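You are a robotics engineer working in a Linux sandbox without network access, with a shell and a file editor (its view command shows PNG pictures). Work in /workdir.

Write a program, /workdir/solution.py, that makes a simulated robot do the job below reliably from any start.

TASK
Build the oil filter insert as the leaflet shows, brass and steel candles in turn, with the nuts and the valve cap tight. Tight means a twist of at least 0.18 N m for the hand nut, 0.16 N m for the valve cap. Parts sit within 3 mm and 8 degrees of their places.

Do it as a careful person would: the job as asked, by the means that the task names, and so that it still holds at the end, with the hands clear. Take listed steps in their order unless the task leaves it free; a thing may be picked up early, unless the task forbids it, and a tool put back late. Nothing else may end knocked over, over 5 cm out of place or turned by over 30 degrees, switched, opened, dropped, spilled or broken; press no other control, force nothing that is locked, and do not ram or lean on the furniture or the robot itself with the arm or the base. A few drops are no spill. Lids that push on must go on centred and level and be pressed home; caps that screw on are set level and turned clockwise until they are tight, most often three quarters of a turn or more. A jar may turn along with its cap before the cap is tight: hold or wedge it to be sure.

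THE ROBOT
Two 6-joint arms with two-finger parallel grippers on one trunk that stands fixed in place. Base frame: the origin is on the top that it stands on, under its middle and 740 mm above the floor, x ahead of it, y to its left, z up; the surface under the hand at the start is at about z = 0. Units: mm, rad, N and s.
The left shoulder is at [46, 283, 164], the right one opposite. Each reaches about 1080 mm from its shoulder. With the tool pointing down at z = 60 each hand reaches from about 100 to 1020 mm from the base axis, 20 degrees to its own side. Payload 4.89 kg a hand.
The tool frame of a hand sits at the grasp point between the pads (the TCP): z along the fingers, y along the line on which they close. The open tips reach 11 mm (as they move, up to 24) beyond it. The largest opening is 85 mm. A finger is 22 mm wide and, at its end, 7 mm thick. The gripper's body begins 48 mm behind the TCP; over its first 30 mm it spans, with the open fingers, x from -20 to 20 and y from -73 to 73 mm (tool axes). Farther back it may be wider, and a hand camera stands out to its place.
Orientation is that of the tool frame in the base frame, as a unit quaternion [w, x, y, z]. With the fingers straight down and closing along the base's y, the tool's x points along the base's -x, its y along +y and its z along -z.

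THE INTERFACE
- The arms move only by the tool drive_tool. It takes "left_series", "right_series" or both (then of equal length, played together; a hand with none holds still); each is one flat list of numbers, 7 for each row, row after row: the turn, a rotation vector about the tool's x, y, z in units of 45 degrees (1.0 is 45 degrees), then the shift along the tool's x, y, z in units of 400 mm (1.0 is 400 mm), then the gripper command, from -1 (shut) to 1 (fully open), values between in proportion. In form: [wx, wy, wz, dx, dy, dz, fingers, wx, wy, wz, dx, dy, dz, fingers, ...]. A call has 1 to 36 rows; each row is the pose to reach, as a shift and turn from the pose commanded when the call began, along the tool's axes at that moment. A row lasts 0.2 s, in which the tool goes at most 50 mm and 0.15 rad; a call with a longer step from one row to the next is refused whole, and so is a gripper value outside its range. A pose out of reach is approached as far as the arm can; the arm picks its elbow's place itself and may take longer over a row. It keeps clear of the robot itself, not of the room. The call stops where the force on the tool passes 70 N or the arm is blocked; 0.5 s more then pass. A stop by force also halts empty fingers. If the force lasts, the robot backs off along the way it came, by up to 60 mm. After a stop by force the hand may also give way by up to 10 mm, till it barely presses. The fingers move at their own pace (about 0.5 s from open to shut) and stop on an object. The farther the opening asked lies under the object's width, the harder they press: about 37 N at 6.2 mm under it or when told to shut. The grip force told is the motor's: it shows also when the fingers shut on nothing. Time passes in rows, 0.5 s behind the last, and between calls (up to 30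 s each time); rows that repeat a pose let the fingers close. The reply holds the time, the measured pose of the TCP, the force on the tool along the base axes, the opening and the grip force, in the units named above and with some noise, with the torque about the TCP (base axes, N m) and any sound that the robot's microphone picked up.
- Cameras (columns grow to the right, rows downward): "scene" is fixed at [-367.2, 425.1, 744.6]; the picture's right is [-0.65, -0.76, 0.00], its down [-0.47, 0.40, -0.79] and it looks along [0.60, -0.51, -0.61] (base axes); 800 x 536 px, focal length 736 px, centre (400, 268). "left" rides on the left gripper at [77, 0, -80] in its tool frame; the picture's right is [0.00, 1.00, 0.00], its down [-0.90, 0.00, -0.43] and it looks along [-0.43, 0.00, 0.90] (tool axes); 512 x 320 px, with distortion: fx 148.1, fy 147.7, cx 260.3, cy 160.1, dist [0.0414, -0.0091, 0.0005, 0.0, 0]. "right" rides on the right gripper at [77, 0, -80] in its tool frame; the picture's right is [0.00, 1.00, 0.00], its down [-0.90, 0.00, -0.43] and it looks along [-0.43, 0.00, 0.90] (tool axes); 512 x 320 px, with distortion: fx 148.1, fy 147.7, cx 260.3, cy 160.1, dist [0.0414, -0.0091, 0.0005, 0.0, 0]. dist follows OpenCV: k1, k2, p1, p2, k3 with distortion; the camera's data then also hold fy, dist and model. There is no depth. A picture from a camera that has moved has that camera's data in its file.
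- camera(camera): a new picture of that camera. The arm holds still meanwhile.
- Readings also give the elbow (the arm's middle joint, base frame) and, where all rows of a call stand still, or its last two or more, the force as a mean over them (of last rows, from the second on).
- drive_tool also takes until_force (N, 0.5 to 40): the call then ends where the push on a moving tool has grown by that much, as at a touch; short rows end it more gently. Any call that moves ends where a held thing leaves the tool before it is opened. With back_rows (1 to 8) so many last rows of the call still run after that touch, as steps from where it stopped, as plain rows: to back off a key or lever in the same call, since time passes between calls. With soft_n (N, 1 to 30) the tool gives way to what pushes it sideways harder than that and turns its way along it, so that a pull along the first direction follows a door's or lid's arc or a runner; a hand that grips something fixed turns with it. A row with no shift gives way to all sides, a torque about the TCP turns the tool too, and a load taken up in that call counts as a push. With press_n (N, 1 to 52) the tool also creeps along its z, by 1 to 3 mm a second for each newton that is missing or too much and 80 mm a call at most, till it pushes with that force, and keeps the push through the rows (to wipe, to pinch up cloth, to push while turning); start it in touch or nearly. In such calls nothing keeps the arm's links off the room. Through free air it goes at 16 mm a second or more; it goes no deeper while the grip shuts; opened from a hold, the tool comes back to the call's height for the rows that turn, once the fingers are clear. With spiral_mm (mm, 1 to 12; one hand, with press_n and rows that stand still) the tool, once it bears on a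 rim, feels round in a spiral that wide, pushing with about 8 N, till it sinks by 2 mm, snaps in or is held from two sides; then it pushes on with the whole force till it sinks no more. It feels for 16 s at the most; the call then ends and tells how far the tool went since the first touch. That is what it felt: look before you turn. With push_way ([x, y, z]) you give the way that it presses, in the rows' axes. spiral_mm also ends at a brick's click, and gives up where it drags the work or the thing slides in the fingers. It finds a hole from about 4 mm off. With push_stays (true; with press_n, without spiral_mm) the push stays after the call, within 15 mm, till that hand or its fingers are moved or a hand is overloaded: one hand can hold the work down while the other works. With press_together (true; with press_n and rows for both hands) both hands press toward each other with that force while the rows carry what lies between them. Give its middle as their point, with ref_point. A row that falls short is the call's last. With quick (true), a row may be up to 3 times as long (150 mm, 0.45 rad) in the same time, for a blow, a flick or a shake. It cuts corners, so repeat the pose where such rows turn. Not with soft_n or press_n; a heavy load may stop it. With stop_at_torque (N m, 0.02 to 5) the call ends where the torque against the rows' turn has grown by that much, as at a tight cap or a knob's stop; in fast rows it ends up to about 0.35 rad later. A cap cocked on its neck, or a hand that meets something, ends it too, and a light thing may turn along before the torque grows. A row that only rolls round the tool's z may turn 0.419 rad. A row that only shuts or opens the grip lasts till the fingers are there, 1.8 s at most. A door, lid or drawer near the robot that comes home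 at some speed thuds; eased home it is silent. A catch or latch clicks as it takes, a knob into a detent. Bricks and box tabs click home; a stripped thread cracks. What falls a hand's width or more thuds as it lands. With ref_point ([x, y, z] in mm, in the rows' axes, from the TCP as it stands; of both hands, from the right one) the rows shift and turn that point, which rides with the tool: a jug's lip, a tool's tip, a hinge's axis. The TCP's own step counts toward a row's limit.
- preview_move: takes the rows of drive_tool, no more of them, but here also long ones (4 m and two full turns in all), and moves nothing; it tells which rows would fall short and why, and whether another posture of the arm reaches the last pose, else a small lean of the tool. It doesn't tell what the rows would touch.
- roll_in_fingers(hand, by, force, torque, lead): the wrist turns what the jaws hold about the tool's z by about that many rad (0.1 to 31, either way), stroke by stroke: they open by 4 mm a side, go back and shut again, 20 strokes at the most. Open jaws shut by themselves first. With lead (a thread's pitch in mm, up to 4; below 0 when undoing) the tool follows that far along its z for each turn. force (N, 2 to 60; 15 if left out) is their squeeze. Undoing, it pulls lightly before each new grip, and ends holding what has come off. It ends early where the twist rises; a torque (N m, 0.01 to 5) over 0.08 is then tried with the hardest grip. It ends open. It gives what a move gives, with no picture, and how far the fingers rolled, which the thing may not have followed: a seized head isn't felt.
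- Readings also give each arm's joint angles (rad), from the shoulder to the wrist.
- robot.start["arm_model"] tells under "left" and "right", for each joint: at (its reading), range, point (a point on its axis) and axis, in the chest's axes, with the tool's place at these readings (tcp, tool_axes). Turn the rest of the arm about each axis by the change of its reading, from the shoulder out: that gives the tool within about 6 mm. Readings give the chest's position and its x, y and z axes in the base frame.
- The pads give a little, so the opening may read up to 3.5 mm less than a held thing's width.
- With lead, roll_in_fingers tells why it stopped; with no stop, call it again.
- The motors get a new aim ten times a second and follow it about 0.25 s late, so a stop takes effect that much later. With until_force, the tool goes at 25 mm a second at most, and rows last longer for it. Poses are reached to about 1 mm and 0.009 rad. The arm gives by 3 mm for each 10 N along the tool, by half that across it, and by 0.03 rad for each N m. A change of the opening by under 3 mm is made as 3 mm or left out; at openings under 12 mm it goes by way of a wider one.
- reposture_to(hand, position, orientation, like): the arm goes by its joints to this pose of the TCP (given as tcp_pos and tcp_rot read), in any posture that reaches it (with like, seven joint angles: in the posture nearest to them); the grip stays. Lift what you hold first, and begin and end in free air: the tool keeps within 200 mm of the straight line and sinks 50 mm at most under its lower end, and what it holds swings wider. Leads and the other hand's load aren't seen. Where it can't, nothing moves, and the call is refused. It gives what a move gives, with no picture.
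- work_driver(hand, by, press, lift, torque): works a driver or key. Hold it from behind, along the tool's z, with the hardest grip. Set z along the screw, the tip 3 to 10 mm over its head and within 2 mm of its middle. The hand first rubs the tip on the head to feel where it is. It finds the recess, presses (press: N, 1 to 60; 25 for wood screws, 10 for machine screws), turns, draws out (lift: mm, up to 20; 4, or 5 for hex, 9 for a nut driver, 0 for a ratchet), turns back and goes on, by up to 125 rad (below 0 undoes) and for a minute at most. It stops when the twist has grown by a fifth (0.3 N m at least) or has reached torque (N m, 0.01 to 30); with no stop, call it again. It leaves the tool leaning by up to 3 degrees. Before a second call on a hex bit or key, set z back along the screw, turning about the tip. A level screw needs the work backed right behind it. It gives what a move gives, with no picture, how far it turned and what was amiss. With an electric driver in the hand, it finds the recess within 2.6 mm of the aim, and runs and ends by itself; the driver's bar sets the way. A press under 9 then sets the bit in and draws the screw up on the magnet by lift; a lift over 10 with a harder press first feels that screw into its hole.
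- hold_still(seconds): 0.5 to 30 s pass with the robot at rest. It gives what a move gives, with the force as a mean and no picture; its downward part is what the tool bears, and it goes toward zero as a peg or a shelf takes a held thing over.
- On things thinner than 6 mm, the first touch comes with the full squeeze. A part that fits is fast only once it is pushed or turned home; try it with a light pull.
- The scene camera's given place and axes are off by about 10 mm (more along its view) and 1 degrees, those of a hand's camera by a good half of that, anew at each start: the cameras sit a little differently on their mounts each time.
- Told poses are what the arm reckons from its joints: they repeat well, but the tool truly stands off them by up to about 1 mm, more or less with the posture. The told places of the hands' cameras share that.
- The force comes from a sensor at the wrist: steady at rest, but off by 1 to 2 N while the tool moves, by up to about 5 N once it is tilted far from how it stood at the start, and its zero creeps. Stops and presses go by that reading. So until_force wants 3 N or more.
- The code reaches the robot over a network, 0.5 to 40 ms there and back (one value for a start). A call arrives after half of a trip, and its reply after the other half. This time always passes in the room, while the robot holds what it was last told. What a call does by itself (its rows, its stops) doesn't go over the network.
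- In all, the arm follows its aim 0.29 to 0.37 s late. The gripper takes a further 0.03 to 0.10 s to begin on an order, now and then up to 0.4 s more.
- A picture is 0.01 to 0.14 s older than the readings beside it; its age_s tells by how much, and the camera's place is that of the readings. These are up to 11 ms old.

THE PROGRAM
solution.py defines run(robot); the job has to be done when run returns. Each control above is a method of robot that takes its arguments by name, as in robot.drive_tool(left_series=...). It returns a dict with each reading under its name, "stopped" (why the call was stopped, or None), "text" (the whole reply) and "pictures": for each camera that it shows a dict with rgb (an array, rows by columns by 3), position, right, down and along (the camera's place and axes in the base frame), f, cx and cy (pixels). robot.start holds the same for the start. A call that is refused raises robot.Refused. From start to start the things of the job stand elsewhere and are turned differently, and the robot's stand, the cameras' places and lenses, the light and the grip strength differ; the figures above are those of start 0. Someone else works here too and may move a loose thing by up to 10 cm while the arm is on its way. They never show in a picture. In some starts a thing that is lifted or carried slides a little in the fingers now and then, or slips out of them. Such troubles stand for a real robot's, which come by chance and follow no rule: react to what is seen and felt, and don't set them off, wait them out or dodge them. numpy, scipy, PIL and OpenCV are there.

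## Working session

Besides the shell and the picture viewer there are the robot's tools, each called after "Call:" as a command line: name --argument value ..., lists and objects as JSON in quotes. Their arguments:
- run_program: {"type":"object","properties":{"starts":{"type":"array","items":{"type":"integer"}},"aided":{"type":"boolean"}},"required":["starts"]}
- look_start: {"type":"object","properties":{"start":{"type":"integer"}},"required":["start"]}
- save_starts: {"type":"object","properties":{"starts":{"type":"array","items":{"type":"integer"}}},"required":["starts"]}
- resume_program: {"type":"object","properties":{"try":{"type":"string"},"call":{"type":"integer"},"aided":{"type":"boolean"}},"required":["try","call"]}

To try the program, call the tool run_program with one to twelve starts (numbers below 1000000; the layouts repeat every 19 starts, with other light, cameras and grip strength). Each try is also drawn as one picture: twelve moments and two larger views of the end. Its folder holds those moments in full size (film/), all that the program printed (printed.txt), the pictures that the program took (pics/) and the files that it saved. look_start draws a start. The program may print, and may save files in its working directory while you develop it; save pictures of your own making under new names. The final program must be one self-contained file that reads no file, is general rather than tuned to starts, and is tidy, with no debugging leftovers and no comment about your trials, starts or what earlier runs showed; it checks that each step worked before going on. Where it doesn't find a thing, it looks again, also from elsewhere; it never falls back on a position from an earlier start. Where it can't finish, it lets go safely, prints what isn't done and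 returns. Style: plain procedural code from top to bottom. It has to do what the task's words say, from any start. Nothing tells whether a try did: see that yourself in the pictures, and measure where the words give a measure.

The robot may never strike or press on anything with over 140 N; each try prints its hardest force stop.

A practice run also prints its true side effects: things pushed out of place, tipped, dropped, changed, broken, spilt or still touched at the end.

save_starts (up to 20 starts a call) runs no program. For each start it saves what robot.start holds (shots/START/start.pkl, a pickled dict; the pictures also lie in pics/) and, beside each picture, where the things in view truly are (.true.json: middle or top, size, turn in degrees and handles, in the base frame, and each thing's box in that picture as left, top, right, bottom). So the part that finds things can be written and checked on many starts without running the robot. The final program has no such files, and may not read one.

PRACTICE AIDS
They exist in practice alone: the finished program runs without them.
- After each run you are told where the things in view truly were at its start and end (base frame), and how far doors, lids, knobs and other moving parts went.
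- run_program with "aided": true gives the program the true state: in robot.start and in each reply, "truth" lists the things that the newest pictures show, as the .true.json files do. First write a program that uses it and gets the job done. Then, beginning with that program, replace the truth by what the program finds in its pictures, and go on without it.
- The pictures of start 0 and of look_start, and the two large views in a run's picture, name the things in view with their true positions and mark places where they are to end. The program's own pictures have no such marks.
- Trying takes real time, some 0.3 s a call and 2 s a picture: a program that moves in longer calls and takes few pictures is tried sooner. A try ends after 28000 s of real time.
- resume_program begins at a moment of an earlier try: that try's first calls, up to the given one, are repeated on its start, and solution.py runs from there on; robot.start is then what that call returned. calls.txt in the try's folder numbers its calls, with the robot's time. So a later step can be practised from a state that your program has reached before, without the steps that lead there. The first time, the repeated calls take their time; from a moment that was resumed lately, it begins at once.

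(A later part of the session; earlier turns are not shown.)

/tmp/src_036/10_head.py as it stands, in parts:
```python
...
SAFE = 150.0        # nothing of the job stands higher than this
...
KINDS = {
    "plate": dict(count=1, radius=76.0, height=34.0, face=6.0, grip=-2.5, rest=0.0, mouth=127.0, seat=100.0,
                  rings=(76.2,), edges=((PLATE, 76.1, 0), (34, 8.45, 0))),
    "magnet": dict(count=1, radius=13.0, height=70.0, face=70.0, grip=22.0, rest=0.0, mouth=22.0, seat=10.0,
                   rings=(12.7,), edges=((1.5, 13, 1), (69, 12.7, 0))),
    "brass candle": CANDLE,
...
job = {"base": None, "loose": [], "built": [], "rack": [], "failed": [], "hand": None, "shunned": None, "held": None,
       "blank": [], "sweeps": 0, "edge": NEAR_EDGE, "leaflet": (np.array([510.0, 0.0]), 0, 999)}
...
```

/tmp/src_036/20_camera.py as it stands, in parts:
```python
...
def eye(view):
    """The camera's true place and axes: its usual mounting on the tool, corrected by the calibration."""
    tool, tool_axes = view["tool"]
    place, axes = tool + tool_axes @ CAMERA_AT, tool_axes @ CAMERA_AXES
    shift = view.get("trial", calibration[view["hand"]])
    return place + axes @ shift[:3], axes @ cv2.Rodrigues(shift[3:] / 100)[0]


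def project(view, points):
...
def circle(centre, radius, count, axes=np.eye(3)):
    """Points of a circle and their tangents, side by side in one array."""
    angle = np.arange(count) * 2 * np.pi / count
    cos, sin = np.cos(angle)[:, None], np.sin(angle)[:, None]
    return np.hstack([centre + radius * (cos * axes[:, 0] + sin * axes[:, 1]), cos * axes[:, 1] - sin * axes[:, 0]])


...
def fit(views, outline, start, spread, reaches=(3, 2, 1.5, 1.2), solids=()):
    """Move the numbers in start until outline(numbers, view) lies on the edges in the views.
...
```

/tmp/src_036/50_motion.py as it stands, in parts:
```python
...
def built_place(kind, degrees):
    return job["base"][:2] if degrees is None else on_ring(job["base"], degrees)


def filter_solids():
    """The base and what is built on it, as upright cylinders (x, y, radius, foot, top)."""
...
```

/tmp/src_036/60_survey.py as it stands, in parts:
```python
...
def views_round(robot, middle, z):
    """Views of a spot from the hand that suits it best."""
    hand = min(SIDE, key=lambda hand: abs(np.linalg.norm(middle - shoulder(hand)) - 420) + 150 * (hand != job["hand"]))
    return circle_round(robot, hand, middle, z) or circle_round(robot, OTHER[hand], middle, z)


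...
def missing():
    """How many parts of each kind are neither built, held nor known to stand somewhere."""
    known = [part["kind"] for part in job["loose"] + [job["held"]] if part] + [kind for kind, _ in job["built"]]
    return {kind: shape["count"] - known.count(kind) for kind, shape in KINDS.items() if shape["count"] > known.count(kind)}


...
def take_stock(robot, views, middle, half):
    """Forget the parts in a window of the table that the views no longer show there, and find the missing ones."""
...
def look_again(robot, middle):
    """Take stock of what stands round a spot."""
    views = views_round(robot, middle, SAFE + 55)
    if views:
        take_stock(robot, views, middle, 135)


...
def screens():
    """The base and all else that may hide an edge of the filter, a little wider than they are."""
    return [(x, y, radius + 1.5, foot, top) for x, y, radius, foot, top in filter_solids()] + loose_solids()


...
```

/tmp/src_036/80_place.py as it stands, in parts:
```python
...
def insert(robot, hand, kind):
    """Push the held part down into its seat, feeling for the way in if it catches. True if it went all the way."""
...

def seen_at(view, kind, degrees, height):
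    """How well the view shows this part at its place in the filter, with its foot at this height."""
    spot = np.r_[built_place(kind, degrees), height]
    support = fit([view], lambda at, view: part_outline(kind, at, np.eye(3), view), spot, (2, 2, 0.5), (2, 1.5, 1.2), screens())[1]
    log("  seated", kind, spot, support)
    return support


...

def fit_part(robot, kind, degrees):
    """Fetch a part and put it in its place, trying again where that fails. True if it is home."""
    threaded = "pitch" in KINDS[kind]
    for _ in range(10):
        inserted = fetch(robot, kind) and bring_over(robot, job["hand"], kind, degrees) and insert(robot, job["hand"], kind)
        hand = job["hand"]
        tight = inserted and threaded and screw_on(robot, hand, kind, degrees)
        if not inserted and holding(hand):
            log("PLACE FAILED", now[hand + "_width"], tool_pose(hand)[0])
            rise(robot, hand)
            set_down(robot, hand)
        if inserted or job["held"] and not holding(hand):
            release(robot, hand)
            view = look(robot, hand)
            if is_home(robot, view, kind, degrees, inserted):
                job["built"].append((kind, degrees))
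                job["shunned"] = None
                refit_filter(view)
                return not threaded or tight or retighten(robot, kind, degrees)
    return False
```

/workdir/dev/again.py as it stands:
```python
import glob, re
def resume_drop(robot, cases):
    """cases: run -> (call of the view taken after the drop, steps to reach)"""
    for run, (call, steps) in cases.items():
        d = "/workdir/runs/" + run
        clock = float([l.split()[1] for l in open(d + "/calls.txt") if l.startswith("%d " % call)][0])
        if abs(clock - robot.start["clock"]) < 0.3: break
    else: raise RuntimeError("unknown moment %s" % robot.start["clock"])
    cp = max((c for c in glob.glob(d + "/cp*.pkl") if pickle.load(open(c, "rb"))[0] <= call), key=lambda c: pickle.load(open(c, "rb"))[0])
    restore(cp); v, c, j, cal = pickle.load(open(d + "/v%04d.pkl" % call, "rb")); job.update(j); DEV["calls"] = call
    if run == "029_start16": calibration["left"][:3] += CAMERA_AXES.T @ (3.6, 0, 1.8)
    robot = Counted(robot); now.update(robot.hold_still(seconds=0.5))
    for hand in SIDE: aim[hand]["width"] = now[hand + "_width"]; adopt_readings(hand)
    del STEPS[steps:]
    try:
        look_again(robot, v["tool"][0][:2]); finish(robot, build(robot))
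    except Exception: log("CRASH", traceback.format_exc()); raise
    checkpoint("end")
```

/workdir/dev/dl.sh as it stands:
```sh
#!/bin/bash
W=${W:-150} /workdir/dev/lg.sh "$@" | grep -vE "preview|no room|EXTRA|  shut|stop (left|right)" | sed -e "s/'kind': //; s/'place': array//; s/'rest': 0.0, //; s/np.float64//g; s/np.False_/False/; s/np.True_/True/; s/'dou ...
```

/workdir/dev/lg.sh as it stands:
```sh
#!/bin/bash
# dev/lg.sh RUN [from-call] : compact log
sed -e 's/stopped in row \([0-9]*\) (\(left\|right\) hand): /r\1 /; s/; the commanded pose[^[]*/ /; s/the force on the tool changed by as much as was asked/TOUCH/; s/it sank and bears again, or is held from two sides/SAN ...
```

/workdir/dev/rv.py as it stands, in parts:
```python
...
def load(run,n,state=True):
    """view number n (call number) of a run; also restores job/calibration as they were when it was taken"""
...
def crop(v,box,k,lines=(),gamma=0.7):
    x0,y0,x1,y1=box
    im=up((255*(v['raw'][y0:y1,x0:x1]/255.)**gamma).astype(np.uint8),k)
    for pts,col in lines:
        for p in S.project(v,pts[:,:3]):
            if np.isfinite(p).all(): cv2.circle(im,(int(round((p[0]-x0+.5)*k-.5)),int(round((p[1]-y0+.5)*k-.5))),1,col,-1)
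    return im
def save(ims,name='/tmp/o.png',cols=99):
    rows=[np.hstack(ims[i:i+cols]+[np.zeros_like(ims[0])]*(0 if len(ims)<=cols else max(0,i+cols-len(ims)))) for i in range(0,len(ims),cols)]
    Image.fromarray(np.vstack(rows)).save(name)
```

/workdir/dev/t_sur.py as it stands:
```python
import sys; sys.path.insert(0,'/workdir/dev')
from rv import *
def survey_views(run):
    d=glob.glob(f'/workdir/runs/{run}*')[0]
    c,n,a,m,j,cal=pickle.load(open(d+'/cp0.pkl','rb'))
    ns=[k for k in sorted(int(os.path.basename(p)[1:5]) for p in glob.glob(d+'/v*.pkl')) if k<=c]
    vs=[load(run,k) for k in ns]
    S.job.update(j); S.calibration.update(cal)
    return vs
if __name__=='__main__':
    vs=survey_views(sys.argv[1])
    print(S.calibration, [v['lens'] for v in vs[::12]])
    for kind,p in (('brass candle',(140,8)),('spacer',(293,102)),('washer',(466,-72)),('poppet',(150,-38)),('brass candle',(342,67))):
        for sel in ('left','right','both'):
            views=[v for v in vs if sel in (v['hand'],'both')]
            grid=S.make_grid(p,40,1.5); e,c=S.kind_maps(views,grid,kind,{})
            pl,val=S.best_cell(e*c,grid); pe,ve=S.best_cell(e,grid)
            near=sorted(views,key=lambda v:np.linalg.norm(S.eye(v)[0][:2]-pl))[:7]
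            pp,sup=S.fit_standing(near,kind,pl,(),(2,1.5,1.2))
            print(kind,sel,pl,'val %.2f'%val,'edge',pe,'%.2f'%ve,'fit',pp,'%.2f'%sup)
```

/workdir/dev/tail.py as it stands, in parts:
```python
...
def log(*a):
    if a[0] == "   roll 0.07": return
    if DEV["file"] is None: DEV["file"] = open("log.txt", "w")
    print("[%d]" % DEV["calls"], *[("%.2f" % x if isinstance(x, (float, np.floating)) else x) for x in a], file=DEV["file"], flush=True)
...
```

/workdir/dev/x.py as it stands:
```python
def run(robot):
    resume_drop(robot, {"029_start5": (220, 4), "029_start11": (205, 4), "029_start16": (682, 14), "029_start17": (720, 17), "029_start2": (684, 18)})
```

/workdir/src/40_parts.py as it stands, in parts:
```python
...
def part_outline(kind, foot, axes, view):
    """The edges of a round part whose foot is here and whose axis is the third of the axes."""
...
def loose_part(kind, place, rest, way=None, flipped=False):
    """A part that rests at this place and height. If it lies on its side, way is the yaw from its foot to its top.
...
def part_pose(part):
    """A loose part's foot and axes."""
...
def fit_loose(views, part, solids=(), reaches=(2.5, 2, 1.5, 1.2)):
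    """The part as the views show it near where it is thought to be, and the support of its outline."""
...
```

View /tmp/o.png

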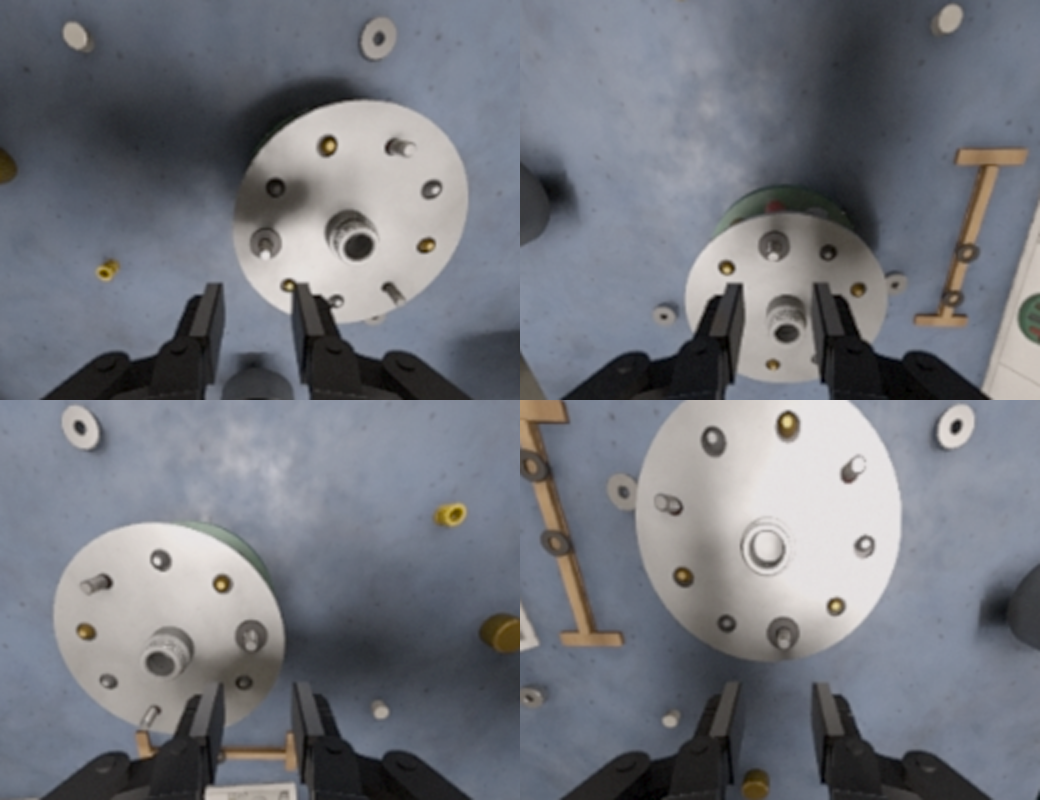

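```bash
cd /workdir && python3 - <<'E'
p='src/60_survey.py'; s=open(p).read()
s=s.replace('''    """Take stock of what stands round a spot."""
    views = views_round(robot, middle, SAFE + 55)
    if views:
        take_stock(robot, views, middle, 135)
''','''    """Take stock of what stands round a spot. Gives the views."""
    views = views_round(robot, middle, SAFE + 55)
    if views:
        take_stock(robot, views, middle, 135)
    return views
''')
open(p,'w').write(s)
p='src/80_place.py'; s=open(p).read()
a=s.index('def seen_at('); b=s.index('def fit_part(')
s=s[:a]+'''def seen_at(views, kind, degrees, height):
    """How well the views show this part at its place in the filter, with its foot at this height."""
    spot = np.r_[built_place(kind, degrees), height]
    support = fit(views, lambda at, view: part_outline(kind, at, np.eye(3), view), spot, (2, 2, 0.5), (2, 1.5, 1.2), screens())[1]
    log("  seated", kind, spot, support)
    return support


def is_home(robot, view, kind, degrees, inserted):
    """Find out where the part has gone, from a view with the fingers empty. True if it is in its place."""
    shape, place = KINDS[kind], view["tool"][0][:2]
    over_seat = np.linalg.norm(place - built_place(kind, degrees)) < 10
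    if over_seat and not inserted and "pitch" in shape:
        if seen_at([view], kind, degrees, shape["deep"]) > 0.45:
            job["loose"].append(loose_part(kind, built_place(kind, degrees), shape["deep"]))
            return False
    # The poppet sinks out of sight in the plate's neck.
    elif over_seat and (kind == "poppet" and inserted or seen_at([view], kind, degrees, shape["seat"]) > (0.35 if inserted else 0.55)):
        return True
    log("DROPPED" if not inserted else "UNSEATED")
    views = look_again(robot, place)
    if kind not in missing():
        return False
    return inserted or over_seat and (kind == "poppet" or bool(views) and seen_at(views, kind, degrees, shape["seat"]) > 0.55)


'''+s[b:]
open(p,'w').write(s)
E
./build.sh dev/tail.py dev/again.py dev/x.py && python3 -c "import solution"
```

```text
(no output)
```

Call:
resume_program --try "029_start17" --call 720

```text
start 17: the program ran to its end; ended at 2331 s after 785 calls; force stops 0; side effects: none; picture: runs/038_start17/film.png
truly, at the start (base frame, mm): filter base middle [313.0, -125.0, 63.0], turned -91.0 degrees; magnet core middle [432.0, -303.0, 35.0], turned 34.0 degrees; brass filter candle middle [153.0, -78.0, 50.0], turned -70.0 degrees; steel filter candle middle [186.0, -260.0, 50.0], turned -116.0 degrees; brass filter candle middle [298.0, 5.0, 50.0], turned -59.0 degrees; steel filter candle middle [264.0, -272.0, 50.0], turned -71.0 degrees; brass filter candle middle [404.0, -9.0, 50.0], turned -90.0 degrees; steel filter candle middle [317.0, -278.0, 50.0], turned -63.0 degrees; spacer tube middle [381.0, 111.0, 39.0], turned -107.0 degrees; thick washer middle [443.0, -84.0, 16.0], turned -88.0 degrees; spacer tube middle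 [433.0, 144.0, 39.0], turned -112.0 degrees; thick washer middle [445.0, -139.0, 16.0], turned -88.0 degrees; spacer tube middle [490.0, 160.0, 39.0], turned -114.0 degrees; thick washer middle [447.0, -194.0, 16.0], turned -88.0 degrees; filter top plate middle [350.0, -484.0, 17.0], turned 173.0 degrees; valve poppet middle [251.0, 82.0, 8.0], turned -41.0 degrees
truly, at the end (base frame, mm): filter base middle [313.0, -125.0, 63.0], turned -91.0 degrees; brass filter candle middle [322.0, -179.0, 59.0], turned 148.0 degrees; steel filter candle middle [355.0, -161.0, 60.0], turned -79.0 degrees; brass filter candle middle [357.0, -90.0, 60.0], turned -8.0 degrees; steel filter candle middle [325.0, -69.0, 59.0], turned -107.0 degrees; brass filter candle middle [261.0, -104.0, 59.0], turned -30.0 degrees; steel filter candle middle [260.0, -142.0, 59.0], turned -105.0 degrees; thick washer middle [369.0, -126.0, 108.0], turned -148.0 degrees; filter top plate middle [313.0, -125.0, 117.0], turned 149.0 degrees; valve poppet middle [251.0, 82.0, 8.0], turned -41.0 degrees; valve spring middle [482.0, 246.0, 10.0], turned -102.0 degrees; hand nut middle [286.0, -75.0, 117.0], turned 43.0 degrees; hand nut middle [246.0, -1.0, 13.0], turned -171.0 degrees; hand nut middle [284.0, -172.0, 117.0], turned 145.0 degrees; valve cap middle [489.0, 32.0, 12.0], turned 111.0 degrees
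Not done: a nut could not be fitted. Not in place: nut.
```

```bash
cd /workdir && dev/dl.sh 038_start17 | grep -v "roll " | cut -c1-150 | head -90
```

```text
[733] rack 0.40 [ 441.63 -129.78] [ -5.86 167.9 ]
[733] faint nut [237.52 3.25] 0.00 244.30 0.22
[733] faint nut [235.82 0.95] 0.00 77.88 0.21
[745] attitude nut [0.2 0.2] [ 99.21 0.27 97.12 0.27 317.47 0.26]
[745] inspected {'nut', ([238.66, -1.45]), 'way': (99.21), 'flipped': False, } 0
[745] stock: missing {'nut': 1}
[745] == checkpoint cp15.pkl clock 1174.10 real 1044
[749] grasp nut [139.2 231.57] None right [151.38 -15. 0. ] 38.00 score 10.39 refused 1
[751] seen [0.7 1. ] None 0.78
[753] seen [-0.98 -0.23] None 0.76
[755] shut 25.60 39.90 [ 7.7 -0. 25.89]
[759] set down {'nut', ([180., -40.]), 'way': None, 'flipped': False, } [179.97 -39.2 27. 82.98 -1
[774] attitude nut [0.63 0.63] [ 12.78 0.28 196.04 0.26 5.63 0.26]
[774] inspected {'nut', ([179.73, -40.29]), 'way': None, 'flipped': False, } 0.63
[775] grasp nut [179.73 -40.29] None right [-57.02 0. 0. ] 38.00 score 14.10 refused 0
[777] seen [0.51 0.5 ] None 0.74
[779] seen [ 0.1 -0.92] None 0.57
[781] shut 25.20 40.00 [ 0.01 0. 26.6 ]
[783] place nut 120 84 gap 12.60
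[785] held nut [-0.01 0.29 0.21 0. 0.18 0. ] 0.52 other [ 0.3 0.02 9.69 -0.12 -0.2 0. ] 0.37
[785] filter [-0.47 0.4 0.06] 0.52
[786] off [ 284.67 -172.39 130.99]
[787] first [ 283.84 -171.95 117.8 ] [0.0, 1.3, 1.0]
[818] tighten [0. 0. 0.27 0.33 0.43] 39.70
[822] seated nut [ 284.68 -172.42 110. ] 0.52
[822] filter [ 0.27 0.19 -0.37] 0.67
[822] == checkpoint cp16.pkl clock 1331.00 real 1314
[866] rack 0.59 [ 444. -136.] [ 0. 168.]
[866] faint nut [-64.52 217.84] 0.00 80.39 0.26
[866] faint nut [ 510.66 -710.37] 0.00 None 0.21
[866] faint nut [246.49 4.95] 0.00 None 0.21
[866] faint nut [ -8.73 -292.03] 0.00 245.30 0.19
[866] faint nut [ 8.01 279.04] 0.00 154.41 0.19
[878] attitude nut [0.22 0.22] [140.03 0.22 66.33 0.19 81.65 0.19]
[878] inspected {'nut', ([-72.14, 217.29]), 'way': None, 'flipped': False, } 0.22
[893] attitude nut [0.24 0.24] [213.86 0.57 33.53 0.52 207.32 0.48]
[893] inspected {'nut', ([ 511.79, -711.77]), 'way': (213.86), 'flipped': False, 
[893] stock: missing {}
[893] NO GRASP nut
[937] rack 0.62 [ 444. -136.] [ 0. 168.]
[937] faint nut [244.89 1.96] 0.00 324.18 0.21
[937] faint nut [247.7 5.61] 0.00 None 0.20
[937] faint nut [246.01 1.23] 0.00 147.11 0.20
[937] faint nut [ 511.41 -710.92] 0.00 None 0.18
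[950] attitude nut [0.2 0.2] [ 26.06 0.47 214.02 0.45 205.53 0.45]
[950] inspected {'nut', ([ 512.34, -713.9 ]), 'way': (26.06), 'flipped': False, 
[950] stock: missing {}
[950] NO GRASP nut
[994] rack 0.62 [ 444. -136.] [ 0. 168.]
[994] faint nut [ 511.27 -711.72] 0.00 None 0.18
[994] faint nut [ 519.56 -700.39] 0.00 301.10 0.18
[994] faint nut [247.51 4.55] 0.00 None 0.17
[1007] attitude nut [0.2 0.2] [211.31 0.42 205.33 0.41 31.9 0.41]
[1007] inspected {'nut', ([ 511.47, -712.26]), 'way': (211.30), 'flipped': False, 
[1007] stock: missing {}
[1007] NO GRASP nut
[1051] rack 0.59 [ 444. -138.] [ 0. 168.]
[1051] faint nut [-64.99 223. ] 0.00 265.41 0.27
[1051] faint nut [245.84 5.61] 0.00 None 0.23
[1051] faint nut [ 526.27 -717.97] 0.00 294.97 0.21
[1051] faint nut [ 510.47 -710.41] 0.00 None 0.19
[1051] faint nut [-55.05 -34.44] 0.00 None 0.19
[1051] faint nut [ -10.4 -290.91] 0.00 243.58 0.19
[1051] faint nut [ 520.05 -708.45] 0.00 116.81 0.17
[1064] attitude nut [0.14 0.14] [213.57 0.56 33.1 0.54 193.04 0.48]
[1064] inspected {'nut', ([ 518.24, -723.44]), 'way': (213.57), 'flipped': False, 
[1064] stock: missing {}
[1064] NO GRASP nut
[1108] rack 0.62 [ 444. -136.] [ 0. 168.]
[1108] faint nut [ -63.09 -159.76] 0.00 256.59 0.20
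[1108] faint nut [ -64.03 -164.23] 0.00 85.94 0.18
[1108] faint nut [ -62.6 -183.9] 0.00 91.87 0.18
[1108] faint nut [ 477.15 -720.24] 0.00 273.51 0.17
[1108] faint nut [ 476.99 -720.39] 0.00 95.01 0.17
[1120] attitude nut [0.16 0.16] [258.82 0.27 336.8 0.25 275.06 0.25]
[1120] inspected {'nut', ([ -62.72, -163.44]), 'way': (258.81), 'flipped': False, 
[1132] attitude nut [0.19 0.19] [260.76 0.31 237.27 0.27 271.76 0.26]
[1132] inspected {'nut', ([ -62.24, -183.17]), 'way': (260.76), 'flipped': False, 
[1145] attitude nut [0.18 0.18] [202. 0.32 22.07 0.28 181.08 0.26]
[1145] inspected {'nut', ([ 473.75, -722.71]), 'way': (202.00), 'flipped': False, 
[1145] stock: missing {'nut': 1}
[1145] NO GRASP nut
[1189] rack 0.61 [ 444. -136.] [ 0. 168.]
[1189] faint nut [246.52 4.36] 0.00 None 0.20
[1189] faint nut [ 477.01 -721.33] 0.00 274.42 0.18
[1189] faint nut [ 511.47 -712.57] 0.00 None 0.18
[1189] faint nut [ 521.02 -701.57] 0.00 300.03 0.18
[1202] attitude nut [0.19 0.19] [ 38.5 0.48 33.54 0.47 213.34 0.46]
[1202] inspected {'nut', ([ 503.96, -725.44]), 'way': (38.49), 'flipped': False, 
[1202] stock: missing {}
```

```bash
cd /workdir && cat > /tmp/t.py <<'E'
import sys; sys.path.insert(0,'/workdir/dev')
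from rv import *
S.log=lambda *a:None
ns=sorted(int(os.path.basename(p)[1:5]) for p in glob.glob('/workdir/runs/038_start17/v*.pkl'))
print(ns[:12])
vs=[load('038_start17',n) for n in ns[:8]]
print(S.job['edge'])
ims=[]
for v in vs:
    p=S.project(v,np.array([246,-1,13.]))
    x,y=int(np.clip(p[0],40,470)),int(np.clip(p[1],40,280))
    ims.append(crop(v,(x-40,y-40,x+40,y+40),4,[(np.array([[246,-1,13.]]),(255,0,0))]))
save(ims,cols=4)
for vv in (vs[:4],vs[4:]):
  r=[]
  for way in range(0,360,10):
    p,s=S.fit_loose(vv,S.loose_part('nut',np.array([246.,-1]),0.0,way),S.filter_solids(),(4,3,2,1.5,1.2))
    r.append((s,*p['place'],p['way']))
  print(np.array(sorted(r,reverse=True)[:5]))
E
python3 /tmp/t.py
```

```text
[724, 727, 730, 733, 736, 739, 742, 745, 751, 753, 765, 768]
-720.0
[[  0.49 246.39  -1.15  99.98]
 [  0.49 246.13  -1.25  94.65]
 [  0.48 246.34  -1.22  98.76]
 [  0.47 246.32  -1.23  97.32]
 [  0.46 246.43  -0.87 102.57]]
[[  0.61 246.16  -0.85  97.88]
 [  0.6  246.17  -0.87  97.86]
 [  0.6  245.95  -0.87  97.09]
 [  0.6  246.01  -0.85  97.33]
 [  0.57 245.86  -0.87  96.21]]
```

View /tmp/o.png

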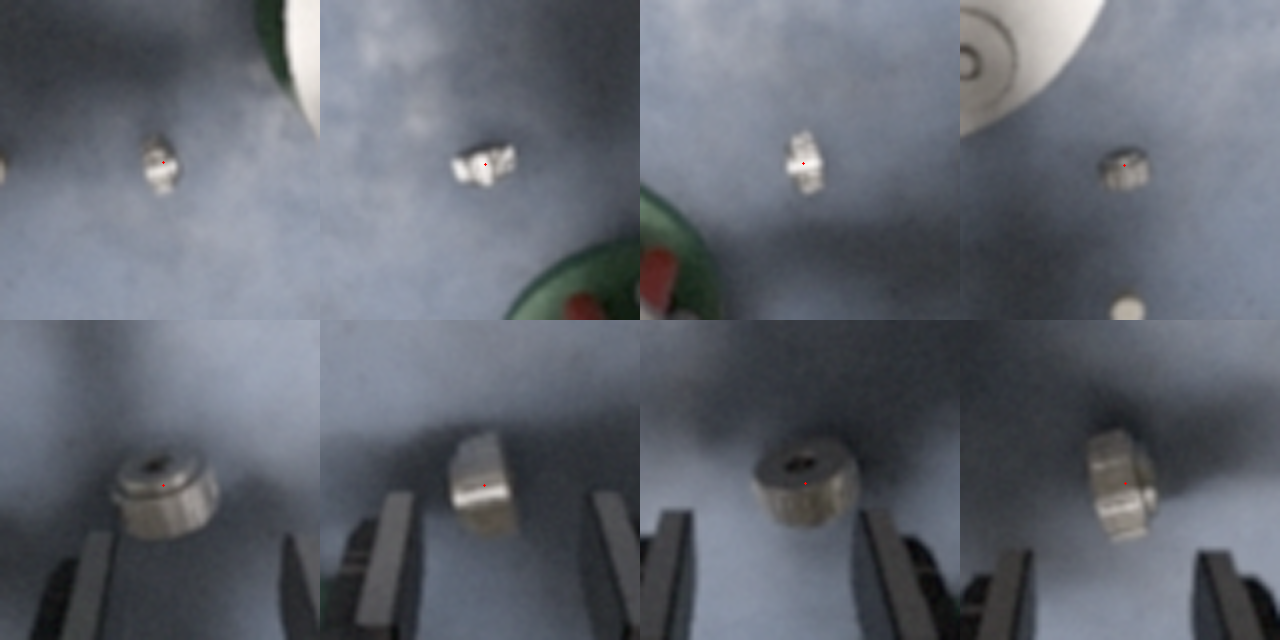

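```bash
cd /workdir; cat > /tmp/t.py <<'E'
import sys; sys.path.insert(0,'/workdir/dev')
from rv import *
S.log=lambda *a:None
vs=[load('038_start17',n) for n in (736,739,742,745)]
part=S.loose_part('nut',np.array([246.16,-.85]),0.0,98.)
foot,axes=S.part_pose(part)
ims=[]
for ov in (0,1):
  for v in vs:
    p=S.project(v,np.array([246,-1,13.]))
    x,y=int(np.clip(p[0],40,470)),int(np.clip(p[1],40,280))
    L=[(S.circle(foot+h*axes[:,2],r,24,axes),c) for h,r,c in ((0,10,(255,0,0)),(3,13,(0,255,0)),(14,13,(0,200,255)),(0,4,(255,255,0)))]
    ims.append(crop(v,(x-20,y-20,x+20,y+20),9,L*ov,gamma=0.5))
save(ims,cols=4)
E
python3 /tmp/t.py
```

```text
(no output)
```

View /tmp/o.png

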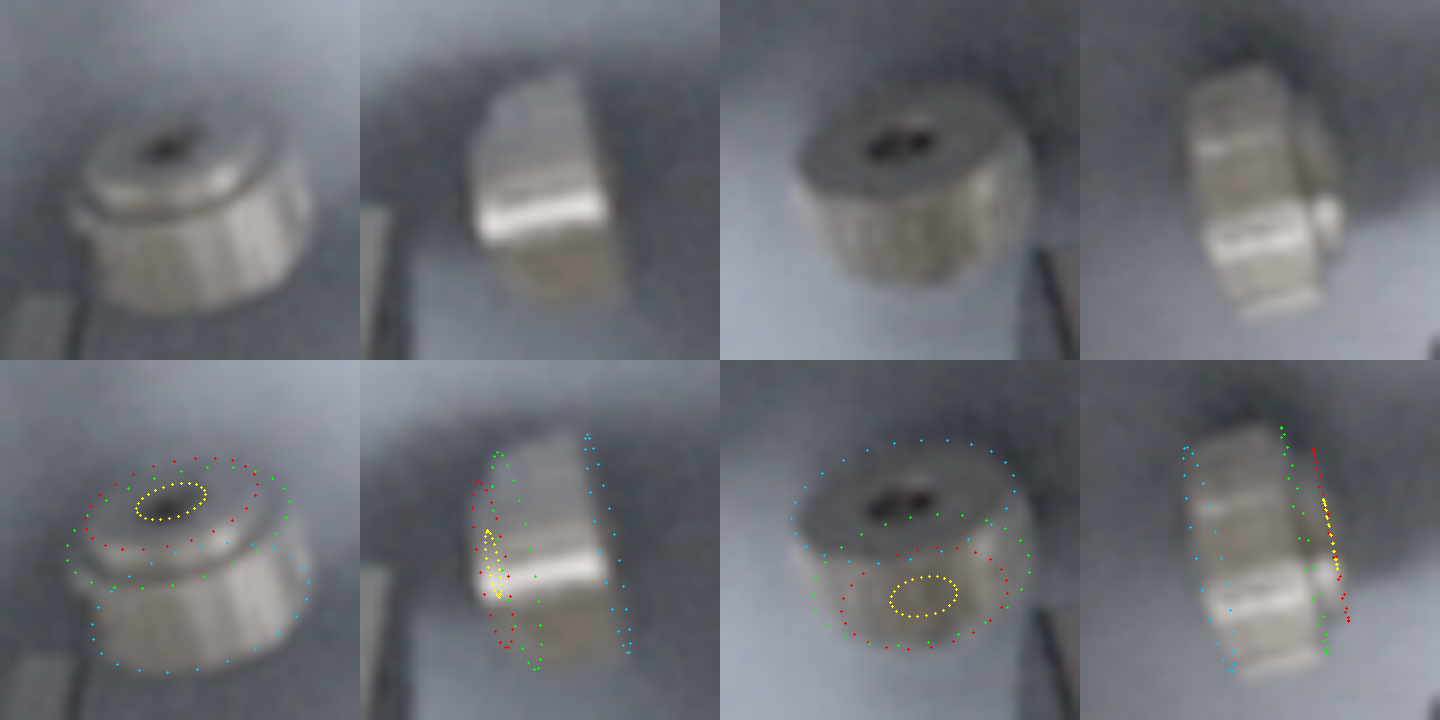

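```bash
cd /workdir && grep -h "attitude nut" runs/0*/log.txt | head -30; grep -H -E "INJECT nut" runs/0*/log.txt | cut -c1-260; cat > /tmp/t.py <<'E'
import sys,time; sys.path.insert(0,'/workdir/dev')
from rv import *
S.log=lambda *a:None
old=dict(S.KINDS['nut'])
for name,e,u in (('old',old['edges'],None),
   ('new4',((4, 13, 1), (14, 12.8, 0), (13.6, 4, 0)),((0, 4, 0), (0, 9.8, 0), (4, 12.9, 0), (14, 13, 1))),
   ('new3',((3, 13, 1), (14, 12.8, 0), (13.6, 4, 0)),((0, 4, 0), (0, 9.8, 0), (3, 12.9, 0), (14, 13, 1))),
   ('new3.5',((3.5, 13, 1), (14, 12.8, 0), (13.6, 4, 0)),((0, 4, 0), (0, 9.3, 0), (3.5, 12.9, 0), (14, 13, 1)))):
    S.KINDS['nut']['edges']=e
    if u: S.KINDS['nut']['under']=u
    out=[]
    for ns,pl,way,fl in (((736,739,742,745),(246,-1),98,False),((736,739,742,745),(246,-1),278,False),((765,768,771,774),(179.7,-40.3),None,False),((765,768,771,774),(179.7,-40.3),None,bool(u)),((751,),(140,232),None,False),((753,),(139,232),None,False),((777,),(180,-40),None,False),((779,),(180,-40),None,False)):
        vs=[load('038_start17',n) for n in ns]
        p,s=S.fit_loose(vs,S.loose_part('nut',np.array(pl,float),0.0,way,fl),S.filter_solids(),(4,3,2,1.5,1.2))
        out.append('%.2f'%s+str(p['place'].round(1)))
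    v=load('038_start17',822); out.append(round(S.seen_at([v],'nut',120,110),2))
    print(name,*out)
E
python3 /tmp/t.py
```

```text
[1434]   attitude nut [(None, np.float64(0.75)), (250, np.float64(0.32)), (253, np.float64(0.3)), (39, np.float64(0.27)), (94, np.float64(0.24))]
[1397]   attitude nut [(None, np.float64(0.57)), (312, np.float64(0.33)), (137, np.float64(0.3)), (44, np.float64(0.28)), (151, np.float64(0.27))]
[983]   attitude nut [(None, np.float64(0.51)), (203, np.float64(0.26)), (210, np.float64(0.25)), (324, np.float64(0.25)), (84, np.float64(0.24))]
[842]   attitude nut [(None, np.float64(0.72)), (164, np.float64(0.28)), (102, np.float64(0.28)), (326, np.float64(0.25)), (94, np.float64(0.25))]
[690]   attitude nut [0.75 0.75] [166.29   0.28  76.37   0.28  90.25   0.27]
[804]   attitude nut [0.75 0.75] [301.9    0.25 135.18   0.25  77.84   0.25]
[842]   attitude nut [0.69 0.69] [ 46.27   0.27  75.05   0.27 180.3    0.27]
[760]   attitude nut [0.67 0.67] [195.18   0.3   14.15   0.24 186.44   0.24]
[543]   attitude nut [0.71 0.71] [324.03   0.29  56.48   0.28 350.17   0.27]
[583]   attitude nut [0.58 0.58] [229.02   0.3  339.62   0.26  -1.97   0.25]
[555]   attitude nut [0.81 0.81] [283.31   0.31 287.28   0.29 139.14   0.29]
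[745]   attitude nut [0.2 0.2] [ 99.21   0.27  97.12   0.27 317.47   0.26]
[774]   attitude nut [0.63 0.63] [ 12.78   0.28 196.04   0.26   5.63   0.26]
[878]   attitude nut [0.22 0.22] [140.03   0.22  66.33   0.19  81.65   0.19]
[893]   attitude nut [0.24 0.24] [213.86   0.57  33.53   0.52 207.32   0.48]
[950]   attitude nut [0.2 0.2] [ 26.06   0.47 214.02   0.45 205.53   0.45]
[1007]   attitude nut [0.2 0.2] [211.31   0.42 205.33   0.41  31.9    0.41]
[1064]   attitude nut [0.14 0.14] [213.57   0.56  33.1    0.54 193.04   0.48]
[1120]   attitude nut [0.16 0.16] [258.82   0.27 336.8    0.25 275.06   0.25]
[1132]   attitude nut [0.19 0.19] [260.76   0.31 237.27   0.27 271.76   0.26]
[1145]   attitude nut [0.18 0.18] [202.     0.32  22.07   0.28 181.08   0.26]
[1202]   attitude nut [0.19 0.19] [ 38.5    0.48  33.54   0.47 213.34   0.46]
[1259]   attitude nut [0.5 0.5] [100.53   0.72  41.24   0.69   1.89   0.64]
[1291]   attitude nut [0.13 0.13] [ 16.57   0.17 162.53   0.16 274.9    0.16]
[1303]   attitude nut [0.15 0.15] [  0.23   0.18 344.2    0.18  18.87   0.16]
[1359]   attitude nut [0.17 0.17] [202.45   0.49  22.47   0.47   5.09   0.46]
[1416]   attitude nut [0.2 0.2] [ 25.84   0.41 214.54   0.4  205.77   0.39]
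[1473]   attitude nut [0.53 0.53] [  0.49   0.69  99.24   0.67 347.88   0.67]
[1503]   attitude nut [0.16 0.16] [142.07   0.21 119.44   0.2  264.54   0.19]
runs/029_start14/log.txt:[816] INJECT nut 3 [185.3  29.8 184.5] []
runs/029_start17/log.txt:[718] INJECT nut 5 [250.5 -18.7 184.3] [('hand nut', [246.0, -1.0, 13.0], 90)]
runs/029_start2/log.txt:[555] INJECT nut 1 [440.4 299.5 150.5] [('spacer tu', [350.0, 49.0, 61.0], 180)]
runs/029_start9/log.txt:[529] INJECT nut 4 [243.9 134.2 184.8] []
old 0.59[246.   -0.9] 0.54[246.1  -0.7] 0.62[179.7 -40.3] 0.62[179.7 -40.3] 0.79[139.8 232.6] 0.75[138.9 232.4] 0.74[180.2 -39.8] 0.59[180.3 -40.7] 0.52
new4 0.58[246.2  -1.1] 0.51[246.2   2.7] 0.61[179.7 -40.3] 0.27[179.2 -40.1] 0.68[139.8 232.6] 0.77[139.  232.3] 0.65[180.2 -39.8] 0.68[180.3 -40.7] 0.59
new3 0.62[246.2  -0.9] 0.55[245.8   2.1] 0.60[179.6 -40.3] 0.36[179.2 -40.1] 0.73[139.8 232.5] 0.80[138.7 232.4] 0.65[180.3 -39.8] 0.70[180.4 -40.9] 0.57
new3.5 0.63[246.2  -1. ] 0.55[246.    2.4] 0.61[179.6 -40.3] 0.32[179.3 -40.2] 0.69[139.9 232.5] 0.77[138.9 232.3] 0.65[180.3 -39.8] 0.72[180.4 -40.8] 0.59
```

```bash
cd /workdir && cat dev/t_all.py dev/t_rack.py; ls runs | tr '\n' ' '
```

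```text
"""python3 dev/t_all.py RUN... : redo the survey's detection offline and compare with the run's own result"""
import sys; sys.path.insert(0,'/workdir/dev')
from t_sur import *
cv2.setNumThreads(1)
for run in sys.argv[1:]:
    vs=survey_views(run)
    old=list(S.job['loose']); S.job['loose']=[]; S.job['rack']=[]
    for p in old: p.setdefault('way',None)
    S.job['edge']=-515.0; S.log=lambda *a:None
    S.map_room(vs)
    rec=[]; _sight=S.sight
    def sight(*a):
        for p,s in _sight(*a):
            rec.append((p,s)); yield p,s
    S.sight=sight
    S.take_stock(vs,S.table_middle(),S.TABLE); S.sight=_sight
    new=S.job['loose']
    sc={id(p):s for p,s in rec}
    diff=[(p['kind'],p['place'].round(),p['way']) for p in new if not any(o['kind']==p['kind'] and np.linalg.norm(o['place']-p['place'])<4 and p['way'] is None for o in old)]
    low=sorted((round(float(sc[id(p)]),2),p['kind']) for p in new)[:3]
    # best false sighting: not at a found part of that kind
    false=sorted(((round(float(s),2),p['kind'],'lying' if p['way'] is not None else '', 'on '+','.join(o['kind'] for o in new if S.overlap(p,o))) for p,s in rec if not any(o['kind']==p['kind'] and np.linalg.norm(o['place']-p['place'])<6 and p['way'] is None for o in new)),reverse=True)
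    print(run,'missing',S.missing(),'new',diff,'low',low,'cap %.2f'%max([sc[id(p)] for p in new if p['kind']=='cap']+[0]),'false',false[:1],[f for f in false if f[3]=='on '][:1],flush=True)
import sys,time; sys.path.insert(0,'/workdir/dev')
from rv import *
out=[]
S.log=lambda *a: out.append(a)
for run in sys.argv[1:]:
    d=f'/workdir/runs/{run}'
    ns=sorted(int(os.path.basename(p)[1:5]) for p in glob.glob(d+'/v*.pkl'))
    if not os.path.exists(d+"/cp0.pkl"): continue
    c,_,_,_,j,cal=pickle.load(open(d+'/cp0.pkl','rb'))
    vs=[load(run,n) for n in ns if n<=c]; S.job.update(j); S.calibration.update(cal); old=np.array(j['rack'])[:,:2]
    t=time.time(); S.map_rack(vs,S.table_middle(),S.TABLE); new=np.array(S.job['rack'])[:,:2]
    print(run[4:].replace('start',''),'%.2f'%out[-1][1],'%.1f'%np.linalg.norm(old[:,None]-new,axis=2).min(1).max(),'%.0fs'%(time.time()-t),end=' | ',flush=True)
021_start20 025_start20 025_start23 025_start27 025_start29 025_start32 025_start33 025_start34 025_start35 025_start36 025_start37 026_start32 027_start38 027_start40 027_start41 027_start43 027_start44 027_start45 027_start47 027_start48 027_start51 027_start56 028_start0 028_start1 028_start3 028_start4 028_start6 028_start8 029_start0 029_start11 029_start12 029_start14 029_start16 029_start17 029_start2 029_start5 029_start7 029_start9 030_start7 031_start7 032_start7 033_start16 034_start5 035_start11 036_start5 037_start16 038_start17 
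```

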